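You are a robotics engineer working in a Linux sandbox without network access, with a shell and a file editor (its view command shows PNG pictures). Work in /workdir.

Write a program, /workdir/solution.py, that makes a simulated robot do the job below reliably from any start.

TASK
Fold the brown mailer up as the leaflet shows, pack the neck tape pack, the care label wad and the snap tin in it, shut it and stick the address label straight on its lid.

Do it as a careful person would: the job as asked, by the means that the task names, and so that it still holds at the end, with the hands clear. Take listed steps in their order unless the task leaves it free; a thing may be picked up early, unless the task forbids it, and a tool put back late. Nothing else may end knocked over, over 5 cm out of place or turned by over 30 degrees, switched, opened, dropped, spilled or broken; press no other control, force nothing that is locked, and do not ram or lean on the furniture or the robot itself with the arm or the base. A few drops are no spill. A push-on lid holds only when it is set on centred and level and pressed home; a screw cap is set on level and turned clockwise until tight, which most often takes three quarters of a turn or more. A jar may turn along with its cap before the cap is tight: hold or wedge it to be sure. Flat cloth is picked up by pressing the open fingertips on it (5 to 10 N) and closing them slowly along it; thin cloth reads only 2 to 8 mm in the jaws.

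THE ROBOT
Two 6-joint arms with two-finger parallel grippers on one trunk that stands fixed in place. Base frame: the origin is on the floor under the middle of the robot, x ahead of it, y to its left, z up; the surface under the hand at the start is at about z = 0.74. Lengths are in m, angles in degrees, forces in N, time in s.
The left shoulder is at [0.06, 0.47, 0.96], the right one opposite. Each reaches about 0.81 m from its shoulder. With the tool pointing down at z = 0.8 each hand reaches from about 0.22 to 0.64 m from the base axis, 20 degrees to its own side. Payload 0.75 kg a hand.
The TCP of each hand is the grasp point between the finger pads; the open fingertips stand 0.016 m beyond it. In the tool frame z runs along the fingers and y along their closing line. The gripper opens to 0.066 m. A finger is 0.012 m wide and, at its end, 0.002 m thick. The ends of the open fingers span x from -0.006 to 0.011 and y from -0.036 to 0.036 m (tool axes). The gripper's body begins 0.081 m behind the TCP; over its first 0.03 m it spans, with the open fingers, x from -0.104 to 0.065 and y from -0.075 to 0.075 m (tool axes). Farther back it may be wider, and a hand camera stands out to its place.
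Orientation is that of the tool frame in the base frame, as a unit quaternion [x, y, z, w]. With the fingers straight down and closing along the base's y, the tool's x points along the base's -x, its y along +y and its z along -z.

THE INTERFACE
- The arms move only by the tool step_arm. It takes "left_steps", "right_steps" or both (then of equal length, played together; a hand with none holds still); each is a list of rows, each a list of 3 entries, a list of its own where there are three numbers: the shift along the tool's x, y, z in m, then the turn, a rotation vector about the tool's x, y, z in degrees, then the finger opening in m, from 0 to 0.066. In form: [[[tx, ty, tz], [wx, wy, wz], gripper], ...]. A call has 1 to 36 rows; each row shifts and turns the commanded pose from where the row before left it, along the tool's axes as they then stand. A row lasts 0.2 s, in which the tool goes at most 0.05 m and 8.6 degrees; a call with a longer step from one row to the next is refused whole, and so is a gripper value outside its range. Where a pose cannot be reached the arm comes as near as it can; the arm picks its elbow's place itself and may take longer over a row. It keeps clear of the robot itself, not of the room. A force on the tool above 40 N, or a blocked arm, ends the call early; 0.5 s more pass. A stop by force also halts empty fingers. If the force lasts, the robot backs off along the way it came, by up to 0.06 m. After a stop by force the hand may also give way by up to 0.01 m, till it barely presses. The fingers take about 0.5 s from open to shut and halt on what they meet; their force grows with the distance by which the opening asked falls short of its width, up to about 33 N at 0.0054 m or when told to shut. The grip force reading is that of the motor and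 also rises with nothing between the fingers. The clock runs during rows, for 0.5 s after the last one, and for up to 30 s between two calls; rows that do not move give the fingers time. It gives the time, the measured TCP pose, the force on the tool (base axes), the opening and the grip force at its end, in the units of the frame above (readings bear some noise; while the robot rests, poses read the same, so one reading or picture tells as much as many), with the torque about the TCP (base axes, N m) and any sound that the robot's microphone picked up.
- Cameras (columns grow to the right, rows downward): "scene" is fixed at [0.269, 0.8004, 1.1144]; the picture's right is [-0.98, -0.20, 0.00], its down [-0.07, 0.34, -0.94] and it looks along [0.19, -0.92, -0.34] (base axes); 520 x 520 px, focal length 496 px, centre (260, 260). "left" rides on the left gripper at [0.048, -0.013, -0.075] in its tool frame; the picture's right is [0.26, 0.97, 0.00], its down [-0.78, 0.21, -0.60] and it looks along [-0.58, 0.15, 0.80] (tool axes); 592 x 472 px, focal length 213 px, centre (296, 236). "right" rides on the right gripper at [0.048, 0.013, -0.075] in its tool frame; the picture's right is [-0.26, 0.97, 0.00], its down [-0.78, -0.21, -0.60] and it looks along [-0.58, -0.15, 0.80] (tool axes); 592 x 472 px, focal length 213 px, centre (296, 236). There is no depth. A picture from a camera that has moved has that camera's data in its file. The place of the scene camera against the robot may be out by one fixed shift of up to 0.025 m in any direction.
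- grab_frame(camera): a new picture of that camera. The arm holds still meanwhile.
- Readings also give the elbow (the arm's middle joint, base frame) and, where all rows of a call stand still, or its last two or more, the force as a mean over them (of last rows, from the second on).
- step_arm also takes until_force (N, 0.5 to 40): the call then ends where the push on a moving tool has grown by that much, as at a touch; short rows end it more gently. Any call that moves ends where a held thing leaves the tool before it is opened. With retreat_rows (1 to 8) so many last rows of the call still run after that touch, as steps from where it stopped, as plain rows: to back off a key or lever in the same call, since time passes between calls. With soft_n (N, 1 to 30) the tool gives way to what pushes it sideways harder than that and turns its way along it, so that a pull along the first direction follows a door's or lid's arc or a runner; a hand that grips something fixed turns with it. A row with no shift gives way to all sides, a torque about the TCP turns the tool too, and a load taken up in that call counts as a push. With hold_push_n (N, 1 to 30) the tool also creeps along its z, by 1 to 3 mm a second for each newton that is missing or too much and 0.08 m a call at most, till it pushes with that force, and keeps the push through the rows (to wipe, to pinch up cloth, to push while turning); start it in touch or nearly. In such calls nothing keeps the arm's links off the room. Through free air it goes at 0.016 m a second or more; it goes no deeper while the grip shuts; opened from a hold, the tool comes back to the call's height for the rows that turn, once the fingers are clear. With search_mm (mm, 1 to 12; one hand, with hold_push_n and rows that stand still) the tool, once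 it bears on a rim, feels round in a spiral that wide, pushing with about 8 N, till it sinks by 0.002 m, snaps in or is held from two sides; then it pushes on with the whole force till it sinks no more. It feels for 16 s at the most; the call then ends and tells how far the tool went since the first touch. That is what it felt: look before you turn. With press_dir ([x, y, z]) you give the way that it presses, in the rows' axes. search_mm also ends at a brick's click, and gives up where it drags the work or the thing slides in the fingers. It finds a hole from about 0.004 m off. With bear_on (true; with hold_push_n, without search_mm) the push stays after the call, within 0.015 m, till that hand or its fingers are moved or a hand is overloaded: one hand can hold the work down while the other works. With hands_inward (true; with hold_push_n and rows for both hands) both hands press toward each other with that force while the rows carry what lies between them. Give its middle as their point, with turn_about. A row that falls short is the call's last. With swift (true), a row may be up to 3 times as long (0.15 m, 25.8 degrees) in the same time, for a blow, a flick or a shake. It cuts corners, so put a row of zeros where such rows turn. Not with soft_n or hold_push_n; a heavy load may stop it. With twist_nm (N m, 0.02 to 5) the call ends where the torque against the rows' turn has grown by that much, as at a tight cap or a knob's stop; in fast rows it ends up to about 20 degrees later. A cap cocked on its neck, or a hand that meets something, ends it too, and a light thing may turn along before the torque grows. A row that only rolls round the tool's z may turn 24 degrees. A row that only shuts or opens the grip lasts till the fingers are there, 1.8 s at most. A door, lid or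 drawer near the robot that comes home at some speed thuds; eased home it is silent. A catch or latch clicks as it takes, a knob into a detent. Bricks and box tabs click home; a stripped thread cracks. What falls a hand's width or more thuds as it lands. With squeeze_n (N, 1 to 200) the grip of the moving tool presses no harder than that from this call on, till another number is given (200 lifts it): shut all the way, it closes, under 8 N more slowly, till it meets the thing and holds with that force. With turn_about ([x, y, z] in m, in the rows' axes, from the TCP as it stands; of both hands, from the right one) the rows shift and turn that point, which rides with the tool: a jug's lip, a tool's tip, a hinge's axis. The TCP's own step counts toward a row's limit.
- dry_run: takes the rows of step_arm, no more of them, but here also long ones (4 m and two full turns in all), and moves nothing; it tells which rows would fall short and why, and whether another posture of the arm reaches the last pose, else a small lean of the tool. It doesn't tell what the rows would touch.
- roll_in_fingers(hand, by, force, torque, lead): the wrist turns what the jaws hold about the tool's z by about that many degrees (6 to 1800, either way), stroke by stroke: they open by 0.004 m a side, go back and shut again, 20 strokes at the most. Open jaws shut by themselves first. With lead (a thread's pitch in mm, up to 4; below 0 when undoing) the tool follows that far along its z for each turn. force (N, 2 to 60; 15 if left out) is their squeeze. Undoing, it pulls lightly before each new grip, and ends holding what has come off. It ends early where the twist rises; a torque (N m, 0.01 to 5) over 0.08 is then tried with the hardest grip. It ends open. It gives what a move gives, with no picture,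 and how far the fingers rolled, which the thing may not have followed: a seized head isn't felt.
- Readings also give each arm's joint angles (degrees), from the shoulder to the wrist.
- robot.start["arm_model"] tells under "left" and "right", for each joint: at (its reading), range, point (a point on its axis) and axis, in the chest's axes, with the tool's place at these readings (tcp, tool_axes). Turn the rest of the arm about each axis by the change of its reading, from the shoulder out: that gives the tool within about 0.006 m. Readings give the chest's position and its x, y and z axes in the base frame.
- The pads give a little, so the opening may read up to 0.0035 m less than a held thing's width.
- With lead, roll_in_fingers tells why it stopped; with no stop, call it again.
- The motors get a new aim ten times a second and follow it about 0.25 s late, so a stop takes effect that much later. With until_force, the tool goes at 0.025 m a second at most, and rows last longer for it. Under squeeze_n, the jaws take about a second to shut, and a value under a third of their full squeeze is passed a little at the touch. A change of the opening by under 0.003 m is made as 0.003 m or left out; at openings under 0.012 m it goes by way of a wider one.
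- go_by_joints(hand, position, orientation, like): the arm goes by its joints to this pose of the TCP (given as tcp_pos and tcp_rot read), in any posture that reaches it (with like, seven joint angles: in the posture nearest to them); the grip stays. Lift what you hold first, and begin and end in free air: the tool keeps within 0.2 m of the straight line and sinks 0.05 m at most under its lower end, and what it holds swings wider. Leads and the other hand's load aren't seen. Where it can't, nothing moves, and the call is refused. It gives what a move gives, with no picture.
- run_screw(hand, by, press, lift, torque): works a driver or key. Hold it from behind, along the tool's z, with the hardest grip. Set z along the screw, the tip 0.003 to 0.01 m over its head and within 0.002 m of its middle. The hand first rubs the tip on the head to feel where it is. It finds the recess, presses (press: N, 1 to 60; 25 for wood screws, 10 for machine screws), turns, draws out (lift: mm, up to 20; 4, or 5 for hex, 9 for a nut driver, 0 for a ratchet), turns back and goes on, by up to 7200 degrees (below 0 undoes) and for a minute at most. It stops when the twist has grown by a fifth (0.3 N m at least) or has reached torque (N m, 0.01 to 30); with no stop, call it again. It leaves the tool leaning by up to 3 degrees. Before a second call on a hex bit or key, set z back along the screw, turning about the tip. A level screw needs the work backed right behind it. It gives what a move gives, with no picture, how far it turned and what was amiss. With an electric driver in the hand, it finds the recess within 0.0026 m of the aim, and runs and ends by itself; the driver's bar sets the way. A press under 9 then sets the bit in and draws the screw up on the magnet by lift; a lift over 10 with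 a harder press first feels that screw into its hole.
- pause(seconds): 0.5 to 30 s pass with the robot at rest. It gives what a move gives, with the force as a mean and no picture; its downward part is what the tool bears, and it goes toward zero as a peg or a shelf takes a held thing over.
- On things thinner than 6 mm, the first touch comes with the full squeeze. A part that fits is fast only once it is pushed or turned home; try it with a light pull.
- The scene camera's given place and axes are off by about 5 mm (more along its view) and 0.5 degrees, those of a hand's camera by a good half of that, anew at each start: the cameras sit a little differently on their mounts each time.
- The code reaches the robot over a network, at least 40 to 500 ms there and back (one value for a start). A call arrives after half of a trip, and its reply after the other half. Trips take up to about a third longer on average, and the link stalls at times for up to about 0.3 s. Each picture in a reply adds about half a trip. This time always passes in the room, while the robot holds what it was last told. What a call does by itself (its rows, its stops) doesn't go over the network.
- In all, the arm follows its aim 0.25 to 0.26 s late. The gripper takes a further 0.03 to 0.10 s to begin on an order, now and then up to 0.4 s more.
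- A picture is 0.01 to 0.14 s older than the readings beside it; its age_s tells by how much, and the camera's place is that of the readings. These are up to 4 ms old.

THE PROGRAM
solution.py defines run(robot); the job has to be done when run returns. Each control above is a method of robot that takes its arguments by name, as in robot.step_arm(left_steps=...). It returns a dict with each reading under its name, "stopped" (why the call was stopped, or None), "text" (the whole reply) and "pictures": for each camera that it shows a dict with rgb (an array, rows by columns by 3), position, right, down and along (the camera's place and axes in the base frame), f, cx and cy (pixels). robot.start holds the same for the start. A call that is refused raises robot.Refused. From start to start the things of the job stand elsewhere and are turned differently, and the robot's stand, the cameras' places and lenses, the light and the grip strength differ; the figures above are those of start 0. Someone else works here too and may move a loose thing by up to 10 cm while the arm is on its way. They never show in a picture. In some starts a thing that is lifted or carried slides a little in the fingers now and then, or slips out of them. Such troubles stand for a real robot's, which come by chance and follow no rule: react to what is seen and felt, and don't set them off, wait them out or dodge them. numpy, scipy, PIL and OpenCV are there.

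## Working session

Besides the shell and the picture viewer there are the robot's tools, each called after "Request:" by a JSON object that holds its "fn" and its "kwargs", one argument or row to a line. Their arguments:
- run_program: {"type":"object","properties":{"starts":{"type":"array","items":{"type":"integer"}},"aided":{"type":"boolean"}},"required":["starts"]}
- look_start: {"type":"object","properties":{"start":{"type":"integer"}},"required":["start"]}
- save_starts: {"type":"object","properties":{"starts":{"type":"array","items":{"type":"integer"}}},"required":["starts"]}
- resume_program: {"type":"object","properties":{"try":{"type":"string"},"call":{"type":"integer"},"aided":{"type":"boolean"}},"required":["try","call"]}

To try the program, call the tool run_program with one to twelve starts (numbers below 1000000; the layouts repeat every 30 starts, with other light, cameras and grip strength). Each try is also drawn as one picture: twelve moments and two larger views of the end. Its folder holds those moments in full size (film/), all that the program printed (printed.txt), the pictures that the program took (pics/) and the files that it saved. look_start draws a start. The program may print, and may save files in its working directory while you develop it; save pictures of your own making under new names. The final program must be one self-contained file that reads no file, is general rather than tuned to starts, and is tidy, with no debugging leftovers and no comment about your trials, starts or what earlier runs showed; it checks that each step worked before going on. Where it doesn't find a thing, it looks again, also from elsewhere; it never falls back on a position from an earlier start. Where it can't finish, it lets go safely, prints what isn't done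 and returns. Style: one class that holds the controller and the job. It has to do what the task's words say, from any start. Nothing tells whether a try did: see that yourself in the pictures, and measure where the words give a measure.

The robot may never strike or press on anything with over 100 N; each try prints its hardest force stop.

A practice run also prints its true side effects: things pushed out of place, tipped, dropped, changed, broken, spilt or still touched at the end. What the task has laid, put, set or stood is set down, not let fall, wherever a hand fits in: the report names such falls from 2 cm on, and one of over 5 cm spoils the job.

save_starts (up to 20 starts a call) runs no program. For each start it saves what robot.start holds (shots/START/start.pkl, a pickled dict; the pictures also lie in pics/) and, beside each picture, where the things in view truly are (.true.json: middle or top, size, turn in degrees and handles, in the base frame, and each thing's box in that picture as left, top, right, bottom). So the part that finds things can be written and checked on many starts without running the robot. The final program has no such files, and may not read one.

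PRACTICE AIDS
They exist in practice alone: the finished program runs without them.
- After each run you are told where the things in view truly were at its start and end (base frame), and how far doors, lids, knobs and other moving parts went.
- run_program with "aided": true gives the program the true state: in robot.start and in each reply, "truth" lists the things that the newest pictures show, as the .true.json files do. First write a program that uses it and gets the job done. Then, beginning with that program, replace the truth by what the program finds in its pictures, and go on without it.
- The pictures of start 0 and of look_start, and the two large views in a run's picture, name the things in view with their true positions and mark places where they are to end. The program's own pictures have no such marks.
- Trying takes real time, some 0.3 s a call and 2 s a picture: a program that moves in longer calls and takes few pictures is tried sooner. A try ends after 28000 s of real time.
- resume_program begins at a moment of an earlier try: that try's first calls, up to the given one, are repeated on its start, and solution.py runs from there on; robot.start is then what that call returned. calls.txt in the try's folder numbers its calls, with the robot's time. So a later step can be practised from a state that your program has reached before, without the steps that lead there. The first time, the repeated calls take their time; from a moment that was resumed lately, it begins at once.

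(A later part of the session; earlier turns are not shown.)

```bash
cd /workdir; ls; wc -l src/*; grep -n "def " src/e_fold.py
```

```text
brief.sh
calt.py
dbg
dense.py
design.py
dev.py
e29.py
e32.py
e33.py
e34.py
e35.py
e36.py
e37.py
e38.py
e39.py
e40.py
e41.py
e42.py
e43.py
e44.py
e45.py
e46.py
e47.py
e48.py
e49.py
e50.py
e60.py
e61.py
e62.py
e63.py
e70.py
e71.py
e72.py
e73.py
e_go.py
ed.py
final.py
final.sh
final_120.py
flip_sim.py
go.sh
items.py
lab_reach.py
lab_reach2.py
last.sh
lay.py
mk.sh
mock.py
mont.py
moves.pkl
mv.py
off.py
old
out.txt
p1.py
p2.py
p3.py
p4.py
p5.py
p6.py
p7.py
p8.py
p9.py
pic.sh
pics
plan.py
plan_extra.py
reh.py
runs
seq.py
sh.py
shots
sim_place.py
sk.py
solution.py
src
src_bak_105
src_bak_106
src_bak_108
src_bak_112
src_bak_115
src_bak_119
src_bak_120
srch.py
start0
sum.sh
t1.py
t17.py
t2.py
t3.py
t4.py
t5.py
t_chk.py
t_comb.py
t_fb.py
t_fb2.py
t_pry.py
t_re.py
t_way.py
t_way2.py
trace.txt
truth.py
views.pkl
vt.py
vt1.py
vt2.py
vt3.py
vt4.py
walls.py
wrap.py
   214 src/a_head.py
   265 src/b1_arm.py
   167 src/b2_room.py
   327 src/c_see.py
   117 src/c_things.py
    67 src/d_job.py
   470 src/e_fold.py
   138 src/f_lid.py
    98 src/g_pack.py
   101 src/h_label.py
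   118 src/i_job.py
  2082 total
4:    def stand_by(self, hand, higher=0):
7:    def retire(self, hand):
10:    def glance(self, cameras, ranges=None, **options):
26:    def observe(self, ranges=None):
35:    def wait(self, seconds):
39:    def check(self, done, trouble):
43:    def pinch(self, hand, what):
49:    def hold_floor(self, hand, u=-20, v=25, gap=50):
52:    def shift(self, goal):
61:    def easiest(self, hand, aims, way):
67:    def drag_blank(self, way):
80:    def draw_by_wall(self, way):
92:    def pry(self, hand, flap, u, edge, hinge, turn):
94:        def at(v, w, inward=0.0, down=0.0, slope=0.0):
97:        def arc(angle, inward=9.0, down=0.0, radius=edge - hinge - 1.2):
117:    def crease(self, hand, press, reached, angle):
129:    def lift_wing(self):
134:    def on_lid(self, back, gap=0.0, **angles):
138:    def raise_lid(self):
140:        def on_wing(back, lid, wing, gap=0.0, twist=0):
158:    def take_lid(self):
176:    def take_front(self):
195:    def sight_hanging_blank(self):
202:    def on_front(self, front, gap=0.0, slant=0.0, **angles):
208:    def raise_front(self):
218:    def crease_front(self, angle):
220:        def press(front, force=0.0):
225:        def reached():
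244:    def crease_back(self, angle):
246:        def press(back, force=0.0):
249:        def reached():
265:    def raise_walls(self):
278:    def on_ear(self, wall, angle, gap=0.0, stand=89.0):
285:    def fold_ear(self, hand, wall):
305:    def seat_back_wall(self, hand):
315:    def raise_side(self, hand):
317:        def fork(v, w):
320:        def carry(outer, curl, gap=0.0):
337:    def leading(v, w, lean, least=0.0):
342:    def rolling(self, curl, lean, radius=38):
346:    def start_roll(self, hand):
350:        def push(outer, top, lean, force=0.0, off=2.0):
367:    def restart_roll(self, hand):
369:        def push(outer, lean, gap):
378:    def begin_roll(self, hand):
391:    def lock_side(self, hand):
393:        def astride(w, lean=0.0, gap=0.0, force=0.0):
413:    def press_home(self, hand):
420:    def hold_wall(self, hand):
431:    def slide(self, hands, way):
438:    def leave_wall(self, hand, gap=34):
443:    def roll_left_wall(self):
453:    def begin_right_wall(self):
458:    def finish_right_wall(self):
462:    def finish_roll(self, hand):
```

```bash
cd /workdir; cat src/e_fold.py
```

```text
    # ---------------------------------------------------------------- small skills

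    def stand_by(self, hand, higher=0):
        self.reach(hand, pose((-20, 190, 170 + higher), facing(-75, 42 - higher / 8), 66))

    def retire(self, hand):
        self.travel(hand, self.rest_aim(hand))

    def glance(self, cameras, ranges=None, **options):
        """Updates the mailer's place, and the folds that have a range, from these cameras. Returns whether it could."""
        if self.rehearsal is not None:
            return True
        views, box, angles = [self.look(camera) for camera in cameras], self.box, dict(self.angles)
        for seek in (False, True)[:len(cameras)]:
            if seek:
                self.seek_mailer(views)
            self.scan_folds(views, ranges or {})
            share = self.fit_mailer(views, list(ranges or {}), **options)
            self.seen(views, ranges, share)  #D
            if share > 0.45:
                return True
            self.box, self.angles = box, dict(angles)
        return False

    def observe(self, ranges=None):
        """Looks at the mailer from both sides, and if need be again from higher up."""
        for higher in (0, 60):
            for hand in HANDS:
                self.stand_by(hand, higher)
            if self.glance(HANDS, ranges):
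                return
        raise Setback("the mailer is not as it should be")

    def wait(self, seconds):
        if self.rehearsal is None:
            self.reading = self.robot.pause(seconds=seconds)

    def check(self, done, trouble):
        if not done and self.rehearsal is None:
            raise Setback(trouble)

    def pinch(self, hand, what):
        """Shuts the fingers on one layer of card."""
        gap = self.grip(hand, 0, squeeze_n=200)
        self.say("pinch", what, gap)  #D
        self.check(1.2 < gap < 6, f"the {hand} hand missed the {what}")

    def hold_floor(self, hand, u=-20, v=25, gap=50):
        return self.press_on(hand, pose((u, v, 3), facing(-90, 22), gap))

    def shift(self, goal):
        """Slides the mailer to a new place, and looks where it has got to."""
        self.say("shift", self.box * (1000, 1000, 1), goal * (1000, 1000, 1), "bow", (self.way_to(goal)[7] - (self.box + goal) / 2) * (1000, 1000, 1))  #D
        if self.angles["front"] < 45:
            self.drag_blank(self.way_to(goal))
        else:
            self.draw_by_wall(self.way_to(goal))
        self.observe()

    def easiest(self, hand, aims, way):
        """The aim in the box frame that suits the hand best, with the mailer here and along its way."""
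        scores = [self.comfort(hand, *(self.placed(aim, SIDE[hand], box) for box in (self.box, *way[::-8]))) for aim in aims]
        best = int(np.argmax(np.minimum(scores, 18)))
        return scores[best], hand, aims[best]

    def drag_blank(self, way):
        """Slides the flat blank under the fingertips of both hands."""
        aims = [pose((u, v, 3), facing(heading, lean)) for v in (130, 78) for u in (0, 35, -35)
                for heading in (-50, -70, -30) for lean in (20, 30)]
        paths = {}
        for hand in HANDS:
            hold = self.press_on(hand, self.easiest(hand, aims, way)[2], 10)
            path = [self.placed(hold, SIDE[hand], box) for box in (self.box, *way[1::2])]
            paths[hand] = [pushing(b, *2.7 * unit(b.p - a.p)[:2], -10) for a, b in zip(path, path[1:])]
        self.move(paths, speed=0.05, spin=12, free=False, wait=2, gently=True)
        self.box = way[-1]
        self.let_up(*HANDS)

    def draw_by_wall(self, way):
        """Slides the mailer by its standing front wall."""
        aims = [self.riding(pose((-102, v, 1.5), pointing((cos(lean), -sin(lean), 0), np.array([0, 1.0, 0])), 40),
                            "front", self.angles) for v in (0, 20, 40) for lean in (15, 25, 35)]
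        _, hand, hold = max((self.easiest(hand, aims, way) for hand in HANDS), key=lambda choice: choice[0])
        self.retire(OTHER[hand])
        self.reach(hand, drawn_back(hold, 0.05))
        self.play(hand, hold, speed=0.06)
        self.pinch(hand, "front wall")
        self.slide([hand], way)
        self.leave_wall(hand)

    def pry(self, hand, flap, u, edge, hinge, turn):
        """Sets the outer fingertip on the table beside a flap, pushes into its edge and swings it up till it stays ajar."""
        def at(v, w, inward=0.0, down=0.0, slope=0.0):
            return pose((u, v, w), turn, 40, (0, -inward * cos(slope), -inward * sin(slope) - down), finger=1)

        def arc(angle, inward=9.0, down=0.0, radius=edge - hinge - 1.2):
            return at(hinge + radius * cos(angle), table + radius * sin(angle), inward, down, angle)

        for beside in (3, 4, 5, 3, 6):
            self.reach(hand, at(edge + 7, 45))
            self.check(self.glance([hand], radii=(10, 6, 3, 2)), "the mailer is not where it was")
            self.play(hand, at(edge + beside, 7), speed=0.06)
            self.settle(hand)
            self.play(hand, at(edge + beside, 2), at(edge + beside, 2, down=6), speed=0.02, free=False, wait=1)
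            tip, axes = self.tip(hand)
            table = 1000 * (tip[2] + SIDE[hand] * axes[2, 1] * 0.02 - TABLE)
            self.play(hand, arc(0, 6, 6.5), arc(0, 8, 3), arc(0), speed=0.02, free=False, gently=True)
            self.play(hand, arc(3), *map(arc, np.linspace(10, 62, 6)), speed=0.05, free=False)
            self.play(hand, arc(57, 0, 0, edge - hinge + 20), speed=0.05, free=False)
            self.angles[flap] = 20
            self.glance([hand], {flap: (20, 20)})
            if self.angles[flap] > 10:
                return
        raise Setback(f"the {flap} flap did not lift")

    def crease(self, hand, press, reached, angle):
        """Bears down on a wall ever harder till it lies at the angle, and gives the crease time to set."""
        for force in np.arange(9, 28, 1.5):
            self.play(hand, press(min(angle, 128 + 1.8 * force), force), speed=0.03, free=False, wait=4)
            self.say("crease", force, reached(), self.force(hand))  #D
            if reached() > angle - 1.5 or np.linalg.norm(self.reading[f"{hand}_wrist_force"]) > 32:
                break
        self.play(hand, press(angle, force / 2), speed=0.03, free=False)
        self.wait(10)

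    # ---------------------------------------------------------------- front and back walls

    def lift_wing(self):
        self.press_on("right", pose((165, 30, 3), facing(-55, 33)), 15)
        self.pry("left", "left wing", 183, 136.3, 81.6, ry(-8) @ facing(-90, 14, -90))
        self.let_up("right")

    def on_lid(self, back, gap=0.0, **angles):
        """The left hand's pinch on the lid's edge, with the back wall at this angle."""
        return self.riding(self.lid_pinch._replace(gap=gap / 1000), "lid", {"back": back, **angles})

    def raise_lid(self):
        """Pinches the lifted wing and raises the lid by it until it stays up."""
        def on_wing(back, lid, wing, gap=0.0, twist=0):
            turn = pointing((-sin(15), -cos(15), 0), np.array([1.0, 0, 0])) @ rz(twist)
            return self.riding(pose((176, 104, 1.5), turn, gap), "left wing", {"back": back, "lid": lid, "left wing": wing})

        astride = on_wing(0, 0, 55, 40, twist=22)
        self.reach("left", shifted(astride, (0.004, 0.04, 0.04)))
        self.play("left", shifted(astride, (0.004, 0.034, 0)), speed=0.08)
        self.play("left", astride, speed=0.05)
        self.grip("left", 5)
        self.play("left", on_wing(6, 0, 52, 3, twist=12), on_wing(14, 0, 46), speed=0.04, free=False)
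        self.pinch("left", "lid's wing")
        self.play("left", *[on_wing(back, -max(0, back - 60) / 2.5, max(20, 56 - 0.7 * back))
                            for back in (25, 40, 55, 70, 85, 100)], speed=0.07, free=False, wait=15)
        self.snap("up", "right")  #D
        self.play("left", on_wing(80, -6, 20), on_wing(60, 0, 20), speed=0.07, free=False)
        self.grip("left", 56)
        self.angles.update({"back": 46, "lid": 0, "left wing": 20})

    def take_lid(self):
        """Pinches the edge of the lid, which has to be raised first if it lies flat."""
        self.lid_pinch, flat = LID_PINCH, self.angles["back"] < 25
        if flat:
            self.lift_wing()
        self.hold_floor("right", -30 if self.angles["front"] < 45 else 0)
        if flat:
            self.raise_lid()
        else:
            self.reach("left", drawn_back(self.on_lid(self.angles["back"], 56, lid=self.angles["lid"]), 0.05))
        back = max(self.angles["back"], 64)
        self.play("left", self.on_lid(self.angles["back"] + 2, 56, lid=self.angles["lid"]), speed=0.05)
        self.play("left", self.on_lid(back, 30, lid=self.angles["lid"]), speed=0.05)
        self.pinch("left", "lid")
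        self.angles.update({"back": back, "left wing": 4})
        self.glance(["right"], {"back": (back - 6, back + 6)})
        self.let_up("right")

    def take_front(self):
        """Tips the blank up by its lid, so that the right hand can pinch the front wall."""
        self.stand_by("right")
        self.play("left", *[pushing(self.on_lid(back, lid=lid), 0, 0, -force)
                            for back, lid, force in ((82, 0, 2), (100, 0, 5), (120, -8, 6), (136, -18, 6))],
                  speed=0.08, wait=5, free=False)
        self.snap("138", "right")  #D
        self.way_back["left"] = [self.placed(self.on_lid(64), 1)]
        self.play("left", self.on_lid(120, lid=-8, lift=5), self.on_lid(100, lift=12), self.on_lid(80, lift=20),
                  self.on_lid(60, lift=45), self.on_lid(48, lift=70), self.on_lid(36, lift=90), speed=0.1, wait=2)
        self.angles.update(back=61, floor=25, lift=90)
        self.reach("right", drawn_back(self.on_front(self.angles["front"], 66, slant=15), 0.06))
        if self.rehearsal is None:
            self.sight_hanging_blank()
        self.lid_pinch = self.on_panel("left", "lid")
        aim = self.on_front(self.angles["front"], 66, slant=10)
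        self.play("right", drawn_back(aim, 0.04), aim, speed=0.06)
        self.pinch("right", "front wall")

    def sight_hanging_blank(self):
        views = [self.look(h) for h in HANDS]
        tilt = max(range(0, 56, 3), key=lambda t: self.agreement(views, {**self.angles, "floor": t, "back": 36 + t}, self.box))
        self.angles.update(floor=tilt, back=36 + tilt)
        self.fit_mailer(views, ("floor", "back", "lift"))
        self.seen(views, ("floor", "back", "lift"))  #D

    def on_front(self, front, gap=0.0, slant=0.0, **angles):
        """The right hand's pinch on the front wall's edge."""
        angles = {**self.angles, **angles}
        aim, steeper = (self.riding(FRONT_PINCH, "front", {**angles, "front": front + more}) for more in (0, slant))
        return Aim(aim.p, steeper.turn, gap / 1000)

    def raise_front(self):
        """Lowers the blank onto the table while the front wall comes up."""
        tilt, back = self.angles["floor"], self.angles["back"]
        stages = [(25, 0.85 * tilt, 70), (45, 0.6 * tilt, 38), (65, 0.3 * tilt, 10), (90, 0, -1), (105, 0, -1)]
        self.play_both([self.on_lid(back, floor=t, lift=lift) for _, t, lift in stages],
                       [self.on_front(max(front, self.angles["front"]), floor=t, lift=lift) for front, t, lift in stages],
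                       speed=0.06, free=False)
        self.angles.update(floor=0, lift=0, front=100)
        del self.way_back["left"]

    def crease_front(self, angle):
        """Presses the front wall far over with the outer finger."""
        def press(front, force=0.0):
            spot = self.riding(pose((-102, 40, 0), DOWN), "front", {"front": front}).p * 1000
            turn = ry(np.interp(front, (90, 105, 140), (0, 12, -5))) @ facing(-90, 12)
            return pose(spot, turn, 62, (0.25 * force, 0, -force), finger=-1)

        def reached():
            tip, axes = self.tip("right")
            outer = min((self.to_box(tip + way * 0.031 * axes[:, 1]) for way in (-1, 1)), key=lambda p: p[0])
            u, _, w = outer - PANELS["front"].hinge
            return 180 - np.degrees(np.arctan2(w - CARD / 2, u))

        self.play("right", press(100), speed=0.06, free=False)
        self.glance(["right"], {"front": (85, 110)})
        self.play("right", press(105), press(115, 2), press(128, 5), press(138, 8), speed=0.04, free=False)
        self.angles["front"] = 138
        self.glance(["right"], {"front": (120, 150)})
        self.crease("right", press, reached, angle)
        self.snap("front deep", "right", "left")  #D
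        self.play("right", *map(press, (140, 120, 100, 85, 75)), speed=0.06)
        self.move({"right": shifted(self.aim["right"], UP * 0.06)})
        self.angles.update({"front": 90, "left front ear": -8, "right front ear": -8})
        self.stand_by("right")
        self.glance(["right"], {"front": (70, 110), "back": (45, 85)})

    def crease_back(self, angle):
        """Presses the back wall far over by the lid, which is left leaning back out of the way."""
        def press(back, force=0.0):
            return pushing(self.on_lid(back, lid=np.interp(back, (80, 100, 130, 165), (0, -7, -36, -62))), 0, 0, -force)

        def reached():
            tried = np.arange(100, 180)
            return np.interp(TABLE - self.tip("left")[0][2], [-press(back).p[2] for back in tried], tried)

        self.play("left", press(80, 3), press(90, 7), speed=0.06, free=False, wait=3)
        self.say("slip", 1000 * (self.tip("left")[0][2] - self.aim["left"].p[2]))  #D
        self.lid_pinch = shifted(self.lid_pinch, (self.tip("left")[0][2] - self.aim["left"].p[2], 0, 0))
        self.play("left", press(105, 8), press(120, 8), press(132, 8), press(141, 8), speed=0.05, free=False)
        self.crease("left", press, reached, angle)
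        self.snap("back deep", "right", "scene")  #D
        self.play("left", *[self.on_lid(b, lid=np.interp(b, (90, 165), (-30, -62)), lift=2) for b in (150, 135, 118, 104, 92)],
                  speed=0.08, free=False)
        self.grip("left", 40)
        self.move({"left": drawn_back(self.aim["left"], 0.08)})
        self.angles.update({"back": 90, "lid": -32, "left back ear": -35, "right back ear": -35})

    def raise_walls(self):
        self.take_lid()
        if self.angles["front"] < 80:
            self.take_front()
            self.raise_front()
            self.crease_front(155)
        self.stand_by("right")
        self.crease_back(168)
        self.observe({**WALLS, **{f"{hand} {wall} ear": (-60, 10) for hand in HANDS for wall in ("front", "back")}})
        self.check(min(self.angles["front"], self.angles["back"]) > 74, "the front and back walls did not stay up")

    # ---------------------------------------------------------------- ears and side walls

    def on_ear(self, wall, angle, gap=0.0, stand=89.0):
        """The pinch on an ear that is folded so far, with its wall standing at this angle."""
        way, name = (1 if wall == "back" else -1), f"left {wall} ear"
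        lean = np.interp(angle, (0, 35, 90, 140), (33, 22, 26, 14)) if way > 0 else 0.0
        turn = pointing((-way * cos(lean), -sin(lean), 0), np.array([0.0, way, 0.0]))
        return self.riding(pose((way * 95, 122, 1.5), turn, gap), name, {wall: stand, name: angle})

    def fold_ear(self, hand, wall):
        """Pinches an ear, turns it far round and keeps it there, so that it springs back to about square."""
        hold = partial(self.on_ear, wall)
        self.stand_by(hand)
        self.press_on(OTHER[hand], pose((0, 165, 3), facing(-30, 8), 50))
        flat = hold(0, 44, min(self.angles[wall], 90))
        start = flat._replace(p=hold(self.angles[f"{hand} {wall} ear"], 0, self.angles[wall]).p)
        self.reach(hand, drawn_back(start, 0.05))
        self.play(hand, start, flat, speed=0.08)
        self.pinch(hand, f"{wall} ear")
        self.play(hand, *map(hold, (0, 20, 40, 60, 80, 100, 120, 135, 146)), speed=0.06, free=False)
        self.wait(10)
        self.play(hand, *map(hold, (130, 110, 90)), pushing(hold(88, stand=92), 0, 0, -4), speed=0.06, free=False, wait=2)
        self.play(hand, hold(88, stand=92), free=False)
        self.leave_wall(hand, 25)
        self.angles[f"{hand} {wall} ear"] = 85
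        self.let_up(OTHER[hand], back=0.09)
        self.observe({**WALLS, f"{hand} {wall} ear": (40, 110)})
        self.check(self.angles[f"{hand} {wall} ear"] > 62, f"the {hand} {wall} ear did not stay folded")

    def seat_back_wall(self, hand):
        """A back wall that leans out lifts its ears into the way of the roll; a push on an ear sets it upright."""
        astride = self.on_ear("back", 86, 26, min(self.angles["back"], 90))
        self.reach(hand, drawn_back(astride, 0.05))
        self.play(hand, astride, speed=0.06)
        self.pinch(hand, "back ear")
        self.play(hand, pushing(self.on_ear("back", 87, stand=91), 0, 0, -6), speed=0.02, free=False, wait=10)
        self.leave_wall(hand, 25)
        self.snap("seated", "scene")  #D

    def raise_side(self, hand):
        """Pries the side flap off the table, pinches its end and carries it up."""
        def fork(v, w):
            return pose((0, v, w), facing(-90, 40, -90), 40, finger=1)

        def carry(outer, curl, gap=0.0):
            aim = pose((0, 207, 1.5), rz(outer / 8) @ facing(-90, 90, -90), gap)
            return self.riding(aim, "left inner", {"left outer": outer, "left top": curl / 2, "left inner": curl / 2})

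        self.pry(hand, f"{hand} inner", 0, 224.7, 160, facing(-90, 14, -90))
        self.play(hand, fork(250, 40), fork(245, 6), speed=0.08)
        self.play(hand, fork(208, 8), fork(200, 20), fork(192, 35), carry(0, 52, 40), speed=0.05)
        self.pinch(hand, "side flap")
        self.play(hand, *[carry(*stage) for stage in ((15, 45), (30, 38), (45, 30), (60, 22), (75, 14), (85, 8))],
                  speed=0.06, free=False, wait=5)
        self.snap("raised", OTHER[hand])  #D
        self.play(hand, carry(72, 16), carry(58, 24), speed=0.06, free=False)
        self.grip(hand, 50)
        self.move({hand: drawn_back(self.aim[hand], 0.06)})
        self.angles.update({f"{hand} outer": 47, f"{hand} top": 6, f"{hand} inner": 13})

    @staticmethod
    def leading(v, w, lean, least=0.0):
        """The inner fingertip at this place, the other finger just outside the upright wall."""
        gap = max((95.5 - v) / cos(lean), (94.7 - v) * cos(lean) - (66 - w) * (sin(lean) + 1 / 16), least)
        return pose((-4, v, w), ry(np.interp(lean, (15, 33), (-12, 0))) @ facing(-90, lean, -90), min(66, gap), finger=-1)

    def rolling(self, curl, lean, radius=38):
        """The inner fingertip on the inner panel when that has come so far round."""
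        return self.leading(86.3 - radius * sin(curl) + 1.5 * cos(curl), 65.5 + radius * cos(curl) + 1.5 * sin(curl), lean)

    def start_roll(self, hand):
        """Pushes the raised flap upright and its end over the ears, down between the front and back walls.

        The fingertip keeps close to the wall's top at first, or only the second of the two creases there would fold."""
        def push(outer, top, lean, force=0.0, off=2.0):
            aim = pose((0, 173, -off), DOWN, 0, (0, 0, force))
            aim = self.riding(aim, "left inner", {"left outer": outer, "left top": top, "left inner": 15})
            return pushing(self.leading(*1000 * aim.p[1:], lean, 24), *aim.push)

        self.play(hand, self.leading(215, 140, 35, 24), speed=0.1)
        self.glance([hand], {f"{hand} outer": (30, 65), f"{hand} inner": (0, 35)})
        ajar = self.angles[f"{hand} outer"]
        self.check(ajar > 32, f"the {hand} flap did not stay up")
        lean = np.interp(ajar, (35, 50), (58, 50))
        self.play(hand, self.leading(212, 85, lean, 24), push(ajar, 5, lean, off=12), speed=0.1)
        self.play(hand, push(60, 5, 44, 1), push(75, 5, 38, 1), push(90, 5, 35, 2), speed=0.06, free=False)
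        self.play(hand, *[push(90, top, 35, 4) for top in (30, 55, 80, 100, 112)], speed=0.02, free=False, wait=30)
        self.snap("creased", "scene")  #D
        self.play(hand, self.rolling(125, 27, 25), self.rolling(126, 22), speed=0.04, free=False)
        self.snap("started", "scene", OTHER[hand])  #D

    def restart_roll(self, hand):
        """Pushes a wall that has sprung open upright again with the outer finger, the inner one passing over its curl."""
        def push(outer, lean, gap):
            spot = self.riding(pose((-4, 133, -0.5), DOWN), "left outer", {"left outer": outer}).p
            return pose(1000 * spot, facing(-90, lean, -90), gap, finger=1)

        ajar = self.angles[f"{hand} outer"]
        self.reach(hand, drawn_back(push(ajar - 15, 52, 66), 0.05))
        self.play(hand, push(ajar - 15, 52, 66), speed=0.06)
        self.play(hand, push(65, 44, 66), push(88, 33, 60), self.rolling(126, 22), speed=0.03, free=False)

    def begin_roll(self, hand):
        """Brings the fingers astride the half-rolled wall, from however far that has got."""
        outer, curl = self.angles[f"{hand} outer"], self.angles[f"{hand} top"] + self.angles[f"{hand} inner"]
        if outer > 78 and curl > 150:
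            self.reach(hand, drawn_back(self.rolling(135, 15, 48), 0.08))
        elif outer > 25 and curl > 80:
            self.restart_roll(hand)
        else:
            if outer < 32:
                self.raise_side(hand)
            self.start_roll(hand)
        self.angles.update({f"{hand} outer": 90, f"{hand} top": 70, f"{hand} inner": 50})

    def lock_side(self, hand):
        """Squeezes the roll shut, then strokes down it with the lightest grip, which draws the tabs into their slots."""
        def astride(w, lean=0.0, gap=0.0, force=0.0):
            return pose((-4, 90, w), ry(-12) @ facing(-90, lean, -90), gap, (0, 0, -force))

        self.play(hand, self.rolling(135, 15, 48), self.rolling(150, 4, 52), speed=0.04, free=False)
        self.play(hand, self.rolling(158, -7, 52), self.rolling(163, -7, 52), speed=0.02, spin=10, free=False, wait=1)
        for light in (1, 2, 1):
            self.grip(hand, 0, wait=4, squeeze_n=200)
            self.play(hand, astride(21), speed=0.02, spin=10, free=False, wait=2)
            self.say("closed", self.reading[f"{hand}_finger_gap"]); self.snap("closed", OTHER[hand])  #D
            self.grip(hand, 0, wait=8, squeeze_n=light)
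            self.play(hand, astride(17, force=2), astride(10, force=3), speed=0.004, free=False, wait=2)
            self.say("stroked", self.reading[f"{hand}_finger_gap"]); self.snap("stroked", OTHER[hand])  #D
            self.grip(hand, 18, wait=3, squeeze_n=200)
            self.play(hand, astride(21, -7, 18), speed=0.02, spin=10, free=False)
            self.snap("loose", OTHER[hand])  #D
            if self.clicks:
                break
        self.play(hand, astride(30, 0, 30), astride(95, 0, 30), speed=0.08, free=False)
        self.angles.update({f"{hand} top": 80, f"{hand} inner": 100})

    def press_home(self, hand):
        """Presses on top of a rolled wall, so that its tabs go right into their slots."""
        self.press_on(hand, pose((-5, 85.5, 66.5), ry(-8) @ facing(-90, 0), 44), 18, above=0.04)
        self.wait(2)
        self.snap("home", "scene")  #D
        self.let_up(hand)

    def hold_wall(self, hand):
        """Clamps a finished side wall between the fingers."""
        astride = pose((-25, 90, 41), ry(-10) @ facing(-90, 0, 90), 36)
        self.reach(hand, drawn_back(astride, 0.065))
        self.play(hand, astride, speed=0.06)
        self.settle(hand)
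        gap = self.grip(hand, 0, squeeze_n=200)
        self.say("wall", hand, gap)  #D
        self.check(6.5 < gap < 11.5, f"the {hand} wall is not rolled tight")
        self.move({hand: pushing(self.aim[hand], 0, 0, -4.5)}, free=False)

    def slide(self, hands, way):
        """Slides the mailer through these places with the hands that are on it."""
        holds = {hand: self.on_panel(hand, "floor") for hand in hands}
        self.box = way[-1]
        self.move({hand: [self.placed(hold, SIDE[hand], box) for box in way] for hand, hold in holds.items()},
                  speed=0.06, spin=15, free=False, wait=2)

    def leave_wall(self, hand, gap=34):
        self.move({hand: pushing(self.aim[hand], 0, 0, 0)}, free=False)
        self.grip(hand, gap, squeeze_n=200)
        self.move({hand: drawn_back(self.aim[hand], 0.075)})

    def roll_left_wall(self):
        self.stand_by("right")
        if self.angles["left outer"] < 25:
            self.seat_back_wall("left")
        self.stand_by("left")
        self.press_on("right", pose((5, 35, 3), facing(-30, 15, -90)))
        self.begin_roll("left")
        self.let_up("right", back=0.09)
        self.finish_roll("left")

    def begin_right_wall(self):
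        self.stand_by("right")
        self.hold_wall("left")
        self.begin_roll("right")

    def finish_right_wall(self):
        self.leave_wall("left")
        self.finish_roll("right")

    def finish_roll(self, hand):
        self.stand_by(OTHER[hand])
        self.lock_side(hand)
        self.observe({"lid": (-50, 0)})
        self.press_home(hand)
        self.check(self.clicks, f"the tabs of the {hand} wall did not click home")
        self.clicks = 0
        self.angles.update({f"{hand} top": 90, f"{hand} inner": 90})
        self.observe()
```

```bash
cd /workdir; cat src/a_head.py src/i_job.py
```

```text
"""Folds a roll-end mailer, packs it, shuts it and labels it.

Lengths are in metres and angles in degrees. The box frame has its origin under
the middle of the mailer's floor, u toward the lid, v to the left and w up.
"""
import copy
import re
from collections import namedtuple
from contextlib import suppress
from functools import partial
from itertools import product
from operator import methodcaller

import cv2
import numpy as np
from scipy.ndimage import distance_transform_edt, map_coordinates
from scipy.spatial import cKDTree
from scipy.spatial.transform import Rotation

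HANDS = ("left", "right")
SIDE = {"left": 1, "right": -1}
OTHER = {"left": "right", "right": "left"}
UP = np.array([0.0, 0.0, 1.0])
DOWN = np.diag([-1.0, 1.0, -1.0])
TABLE = 0.74
PLINTH = (0.184, 0.86)  # the robot's plinth: below this height the hands keep ahead of this x
LEAFLET = (0.62, 0.21)  # the leaflet stands beyond this x, within this y of the middle
SUNDRIES = (0.38, -0.38, 0.8)  # other work stands beyond this x and y, up to this height
MAP_CORNER, MAP_CELL, MAP_CELLS = np.array([0.1, -0.7, TABLE]), 0.005, (140, 290, 44)
OPEN = 0.066
ROW_TIME = 0.2
NEAR = 0.02  # a camera sees nothing nearer than this

# The arm: links, joint ranges, stiffness (N m a degree) and where the fingertips end.
UPPER_ARM = np.array([0.06, 0.0, 0.3])
FOREARM = 0.3
HAND = 0.1997
TIP = 0.016
RANGES = np.array([[-172, 172], [-101, 67], [20, 175], [-172, 172], [-102, 123.5], [-172, 172]])
EASY = np.array([[-173, 173], [-102, 68], [22, 176], [-173, 173], [8, 124], [-173, 173]])
PRYING_WRIST = 17  # the least bend of the wrist for a hard push sideways
WRIST_BENT_BACK = np.array([30, 20, 150, 0, -50, 90])  # about the arm's other posture for a shallow tool
STIFFNESS = np.radians([130.0, 190.0, 230.0, 30.0, 60.0, 20.0])

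# Spread of an arm's unknowns: joint zeros, joint give, joint play, camera shift and turn, foot shift and tilt.
ARM_SPREAD = np.array([1.0, 0.6, 0.6, 2.0, 2.0, 2.5] + [0.03, 0.08, 0.3, 0.3] + [0.1, 0.1]
                      + [0.0025] * 3 + [0.25] * 3 + [0.001] * 3 + [0.15] * 2)

CARD = 0.003
LID_TOP = 0.065
Aim = namedtuple("Aim", "p turn gap push", defaults=(None, (0.0, 0.0, 0.0)))
Panel = namedtuple("Panel", "parent hinge out outline")
Thing = namedtuple("Thing", "size colour")

# Length, width and height (mm) of the loose things.
THINGS = {"neck tape pack": Thing((70, 36, 17), "olive"), "care label wad": Thing((58, 28, 18), "white"),
          "snap tin": Thing((43, 43, 18), "blue"), "board": Thing((110, 190, 8), "any"),
          "label": Thing((89, 44, 0), "white")}
FEEDER = (120, 118, 76)
FEEDER_BEHIND = 0.061  # from the middle of the label that it offers
LABEL_HANGS, LABEL_DROOP = np.array([0.011, 0.023, -0.018]), 35  # the held label's middle from the fingertips, and its slope
# Each item's place across the box (mm), and its tilt as it is set down there.
BERTHS = {"neck tape pack": (-51, -18), "care label wad": (51, 18), "snap tin": (2, 0)}


def rot(vector):
    """Rotation matrix of a rotation vector in degrees."""
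    return cv2.Rodrigues(np.radians(np.asarray(vector, float)))[0]


def rotvec(matrix):
    return Rotation.from_matrix(matrix).as_rotvec(degrees=True)


def rx(angle):
    return rot([angle, 0, 0])


def ry(angle):
    return rot([0, angle, 0])


def rz(angle):
    return rot([0, 0, angle])


def unit(vector):
    vector = np.asarray(vector, float)
    return vector / (np.linalg.norm(vector, axis=-1, keepdims=True) + 1e-12)


def wrap(angle, period=360.0):
    return (angle + period / 2) % period - period / 2


def facing(heading, lean=0.0, roll=0.0):
    """Tool axes: fingers down and leant toward the heading; without roll the camera is on the lower side."""
    return rz(heading) @ ry(-lean) @ DOWN @ rz(roll)


def pointing(along, camera):
    """Tool axes from the way the fingers point and the side the camera is on."""
    z = unit(along)
    x = unit(camera - z * np.dot(camera, z))
    return np.column_stack([x, np.cross(z, x), z])


def pose(point, turn, gap=0.0, push=(0, 0, 0), finger=0):
    """An aim from millimetres: for the point between the fingertips, or for the tip of one finger (1 or -1)."""
    return Aim((np.array(point) - finger * turn[:, 1] * gap / 2) / 1000, turn, gap / 1000, np.array(push, float))


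def moved(aim, turn, shift):
    return Aim(turn @ aim.p + shift, turn @ aim.turn, aim.gap, turn @ aim.push)


def pushing(aim, *force):
    return aim._replace(push=np.array(force, float))


def shifted(aim, shift):
    return aim._replace(p=aim.p + shift)


def drawn_back(aim, distance):
    return aim._replace(p=aim.p - aim.turn[:, 2] * distance, push=np.zeros(3))


def thinned(points, cell=0.012, top=PLINTH[1] + 0.03):
    """One point for each cell that these points fill, up to a height."""
    points = points[points[:, 2] < top]
    return points[np.unique(np.round(points / cell), axis=0, return_index=True)[1]]


def spread_out(points, places):
    """Points that go with the mailer, for each of these places of it."""
    return points @ Rotation.from_euler("z", -places[:, 2:], degrees=True).as_matrix() + places[:, None] * (1, 1, 0)


def sin(angle):
    return np.sin(np.radians(angle))


def cos(angle):
    return np.cos(np.radians(angle))


def mailer_panels():
    """The blank as it lies flat: each panel's parent, hinge, way out from the hinge and outline (mm)."""
    def mirrored(half):
        return half + [(u, -v) for u, v in half[::-1]]

    panels = {
        "floor": (None, (0, 0), (1, 0), mirrored([(-56.6, 93.2), (56.6, 93.2)])),
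        "front": ("floor", (-56.6, 0), (-1, 0),
                  mirrored([(-109.3, 0.1), (-112.3, 7.3), (-119.6, 10.3), (-119.6, 90), (-56.6, 90)])),
        "back": ("floor", (56.6, 0), (1, 0), mirrored([(56.6, 90), (119.6, 90)])),
        "lid": ("back", (119.6, 0), (1, 0), mirrored([(119.6, 82.3), (229, 82.3)])),
        "tuck": ("lid", (229, 0), (1, 0), mirrored([(229, 77.6), (268.7, 77.6), (281.4, 72.3), (286.7, 59.6)])),
    }
    ear = [(59.7, 90), (59.7, 139.7), (62.7, 142.7), (101.8, 142.7), (116.8, 115.9), (116.8, 90)]
    inner = [(53.9, 163.2), (51, 224.7), (39, 224.7), (38, 227.5), (20, 227.5), (19, 224.7)]
    wing = [(122, 81.6), (126.5, 98.3), (136, 111.6), (149, 122.8), (166, 136.3), (204.2, 136.3), (223.1, 83),
            (223.1, 81.6)]
    sided = {
        "front ear": ("front", 90, [(-u, v) for u, v in ear]),
        "back ear": ("back", 90, ear),
        "outer": ("floor", 93.2, [(-58.1, 93.2), (-58.1, 156.3), (58.1, 156.3), (58.1, 93.2)]),
        "top": ("outer", 156.3, [(-53.9, 156.3), (-53.9, 163.2), (53.9, 163.2), (53.9, 156.3)]),
        "inner": ("top", 163.2, inner + [(-u, v) for u, v in inner[::-1]]),
        "wing": ("lid", 81.6, wing),
    }
    for hand, side in SIDE.items():
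        for name, (parent, hinge, outline) in sided.items():
            parent = f"{hand} {parent}" if parent in sided else parent
            panels[f"{hand} {name}"] = (parent, (0, side * hinge), (0, side), [(u, side * v) for u, v in outline])
    return {name: Panel(parent, np.array([*hinge, 500 * CARD]) / 1000, np.array([*out, 0.0]), np.array(outline) / 1000)
            for name, (parent, hinge, out, outline) in panels.items()}


def block(xs, ys, behind, step=15):
    """Points all over a block of the gripper (mm; tool axes, from the fingertips)."""
    spans = [np.linspace(a, b, max(2, round((b - a) / step) + 1)) for a, b in (xs, ys, behind)]
    return np.stack(np.meshgrid(*spans), -1).reshape(-1, 3) * (0.001, 0.001, -0.001)


def finger_edges():
    """Points along the four edges of the finger on the +y side (tool axes, from its tip)."""
    behind = np.r_[0:56:4, 60:90:8]
    width = np.interp(behind, (0, 14, 40, 55, 70), (7, 8.5, 21, 28, 24))
    faces = (behind / 16, np.interp(behind, (0, 40, 55), (2.5, 21, 25)))
    return np.vstack([np.c_[2 + side * width, face, -behind] for side in (-1, 1) for face in faces]) / 1000


FINGER = finger_edges()
GRIPPER_BODY = np.vstack([block((-30, 30), (-75, 75), (97, 112)), block((-35, 30), (-30, 30), (125, 230), 30),
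                          block((-110, -50), (-25, 25), (112, 150), 20), block((45, 65), (-25, 25), (83, 105), 20)])
PANELS = mailer_panels()
SLOTS = [np.array([(17.5, 84.6), (41.5, 84.6), (41.5, 89.3), (17.5, 89.3)]) * (su, sv) / 1000
         for su in (1, -1) for sv in (1, -1)]
# Where each hand looks at the blank from: u, v and w (mm), heading, lean and roll.
SIGHTINGS = ((100, 50, 200, 30, 0, 0), (90, -20, 110, 50, 25, 0), (40, 40, 70, 60, 12, -70), (20, 100, 100, 60, -5, -20),
             (0, 60, 80, 60, 10, 45), (80, 130, 60, 50, 15, -80), (-30, 100, 130, 70, 20, 20))
# Where each hand looks for the loose things from: x, y and heading.
LOOKOUTS = ((0.33, 0.33, 0), (0.34, 0.2, 25), (0.3, 0.44, -20), (0.33, 0.14, -10), (0.3, 0.42, 25))
WALLS = {"front": (70, 110), "back": (60, 110), "lid": (-60, 0)}
LID_PINCH = pose((170, 66, 1.5), pointing((-sin(33), -cos(33), 0), np.array([1.0, 0, 0])))
FRONT_PINCH = pose((-100, 40, 1.5), pointing((cos(12), -sin(12), 0), np.array([0, 1.0, 0])))


class Setback(Exception):
    """A step did not work and could not be mended."""



    # ---------------------------------------------------------------- the job

    def let_go(self):
        """Sets down what is carried, opens the fingers and draws the hands clear."""
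        for hand in HANDS[::-1]:
            with suppress(Setback, self.robot.Refused):
                if hand in self.way_back:
                    self.move({hand: self.way_back.pop(hand)}, speed=0.06, free=False)
                self.move({hand: pushing(self.aim[hand], 0, 0, 0)}, free=False)
                self.grip(hand, min(66, 1000 * self.reading[f"{hand}_finger_gap"] + 20), squeeze_n=200)
                if self.aim[hand].p[2] < TABLE + 0.16:
                    self.move({hand: drawn_back(self.aim[hand], 0.08)}, speed=0.08)
        self.angles.update(floor=0, lift=0)

    def make_room(self, stage):
        """Moves the mailer to where a stage can be done."""
        for _ in range(4):
            goal = self.best_place(stage)
            if goal is self.box:
                break
            self.shift(goal)
        self.say("STAGE", str(stage)[22:], self.box * (1000, 1000, 1), min(self.margins.items(), key=lambda m: m[1]))  #D

    def perform(self, *call):
        self.make_room(methodcaller(*call))
        methodcaller(*call)(self)

    def persist(self, step, ranges):
        """Does a step. After a setback it lets go, looks how far these folds have got, and goes on from there."""
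        for _ in range(3):
            try:
                return step()
            except Setback:
                self.say("SETBACK", __import__("sys").exc_info()[1])  #D
                self.let_go()
                self.observe(ranges)
        step()

    def find_everything(self):
        self.survey()
        self.locate("left", "board", *BERTHS)
        self.locate("right", "label")
        self.observe()

    def roll_right_wall(self):
        self.perform("begin_right_wall")
        self.slide(HANDS, [self.best_place(methodcaller("finish_right_wall"))])
        self.finish_right_wall()

    def shut(self):
        self.stand_by("left")
        self.pin_wall("right")
        if 25 < self.angles["lid"] <= 68:
            self.reopen_lid("left")
        down = self.shut_lid("left")
        self.let_up("left")
        self.let_up("right")
        flaps = ("tuck", "left wing", "right wing")
        self.angles.update(dict.fromkeys(("lid", *flaps), 90))
        self.observe({"lid": (20, 90), **dict.fromkeys(flaps, (10, 90))})
        self.check(down and self.angles["lid"] > 75, "the lid did not stay shut")
        self.check(all(self.angles[flap] > 50 for flap in flaps), "a flap of the lid sticks out")
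        self.angles.update(dict.fromkeys(("lid", *flaps), 90))
        self.glance(HANDS)

    def label(self):
        self.lay_label(self.fetch_label())
        self.press_label()
        self.observe()
        if self.rehearsal is None:
            place = self.find([self.look(h) for h in HANDS], "label", self.box, 0.06)
            self.check(place is not None, "the label is not on the lid")
            self.check(abs(wrap(place[2] - self.box[2] - 90, 180)) < 10, "the label is not straight")

    def finish(self, *stages):
        """Does the first of these stages, at a place that also suits the others: things slide about in a box that is moved."""
        if self.angles["lid"] < 0:
            self.make_room(lambda double: [stage(double) for stage in stages])
        stages[0](self)

    def steps(self):
        """The job in order: what each step is, and what does it."""
        def persistently(step, ranges):
            return partial(self.persist, step, ranges)

        def stage(*call):
            return partial(self.perform, *call)

        def side(hand):
            return {f"{hand} outer": (0, 90), f"{hand} top": (0, 90), f"{hand} inner": (0, 110)}

        yield "finding the things", self.find_everything
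        yield "the front and back walls", persistently(
            stage("raise_walls"), {"back": (0, 110), "lid": (-60, 10), "front": (0, 110), "left wing": (0, 45)})
        for hand, wall in product(HANDS, ("back", "front")):
            yield f"the {hand} {wall} ear", persistently(
                stage("fold_ear", hand, wall), {**WALLS, f"{hand} {wall} ear": (-60, 110)})
        yield "the left wall", persistently(stage("roll_left_wall"), side("left"))
        yield "the right wall", persistently(self.roll_right_wall, side("right"))
        for hand in HANDS:
            yield f"the lid's {hand} flaps", persistently(
                stage("fold_lid_flaps", hand), {"lid": (-50, 0), "tuck": (0, 90), f"{hand} wing": (0, 120)})
        last = [methodcaller(name) for name in ("pack", "shut", "label")]
        yield "packing", persistently(partial(self.finish, *last), {})
        yield "shutting the lid", persistently(partial(self.finish, *last[1:]), {"lid": (-40, 90), "tuck": (0, 100)})
        yield "the label", self.label

    def work(self):
        steps = list(self.steps())
        for index, (_, step) in enumerate(steps):
            try:
                step()
            except Exception as trouble:
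                self.let_go()
                print(f"Stopped: {trouble}. Not done: {', '.join(name for name, _ in steps[index:])}.")
                return
        print("The mailer is folded, packed, shut and labelled.")
```

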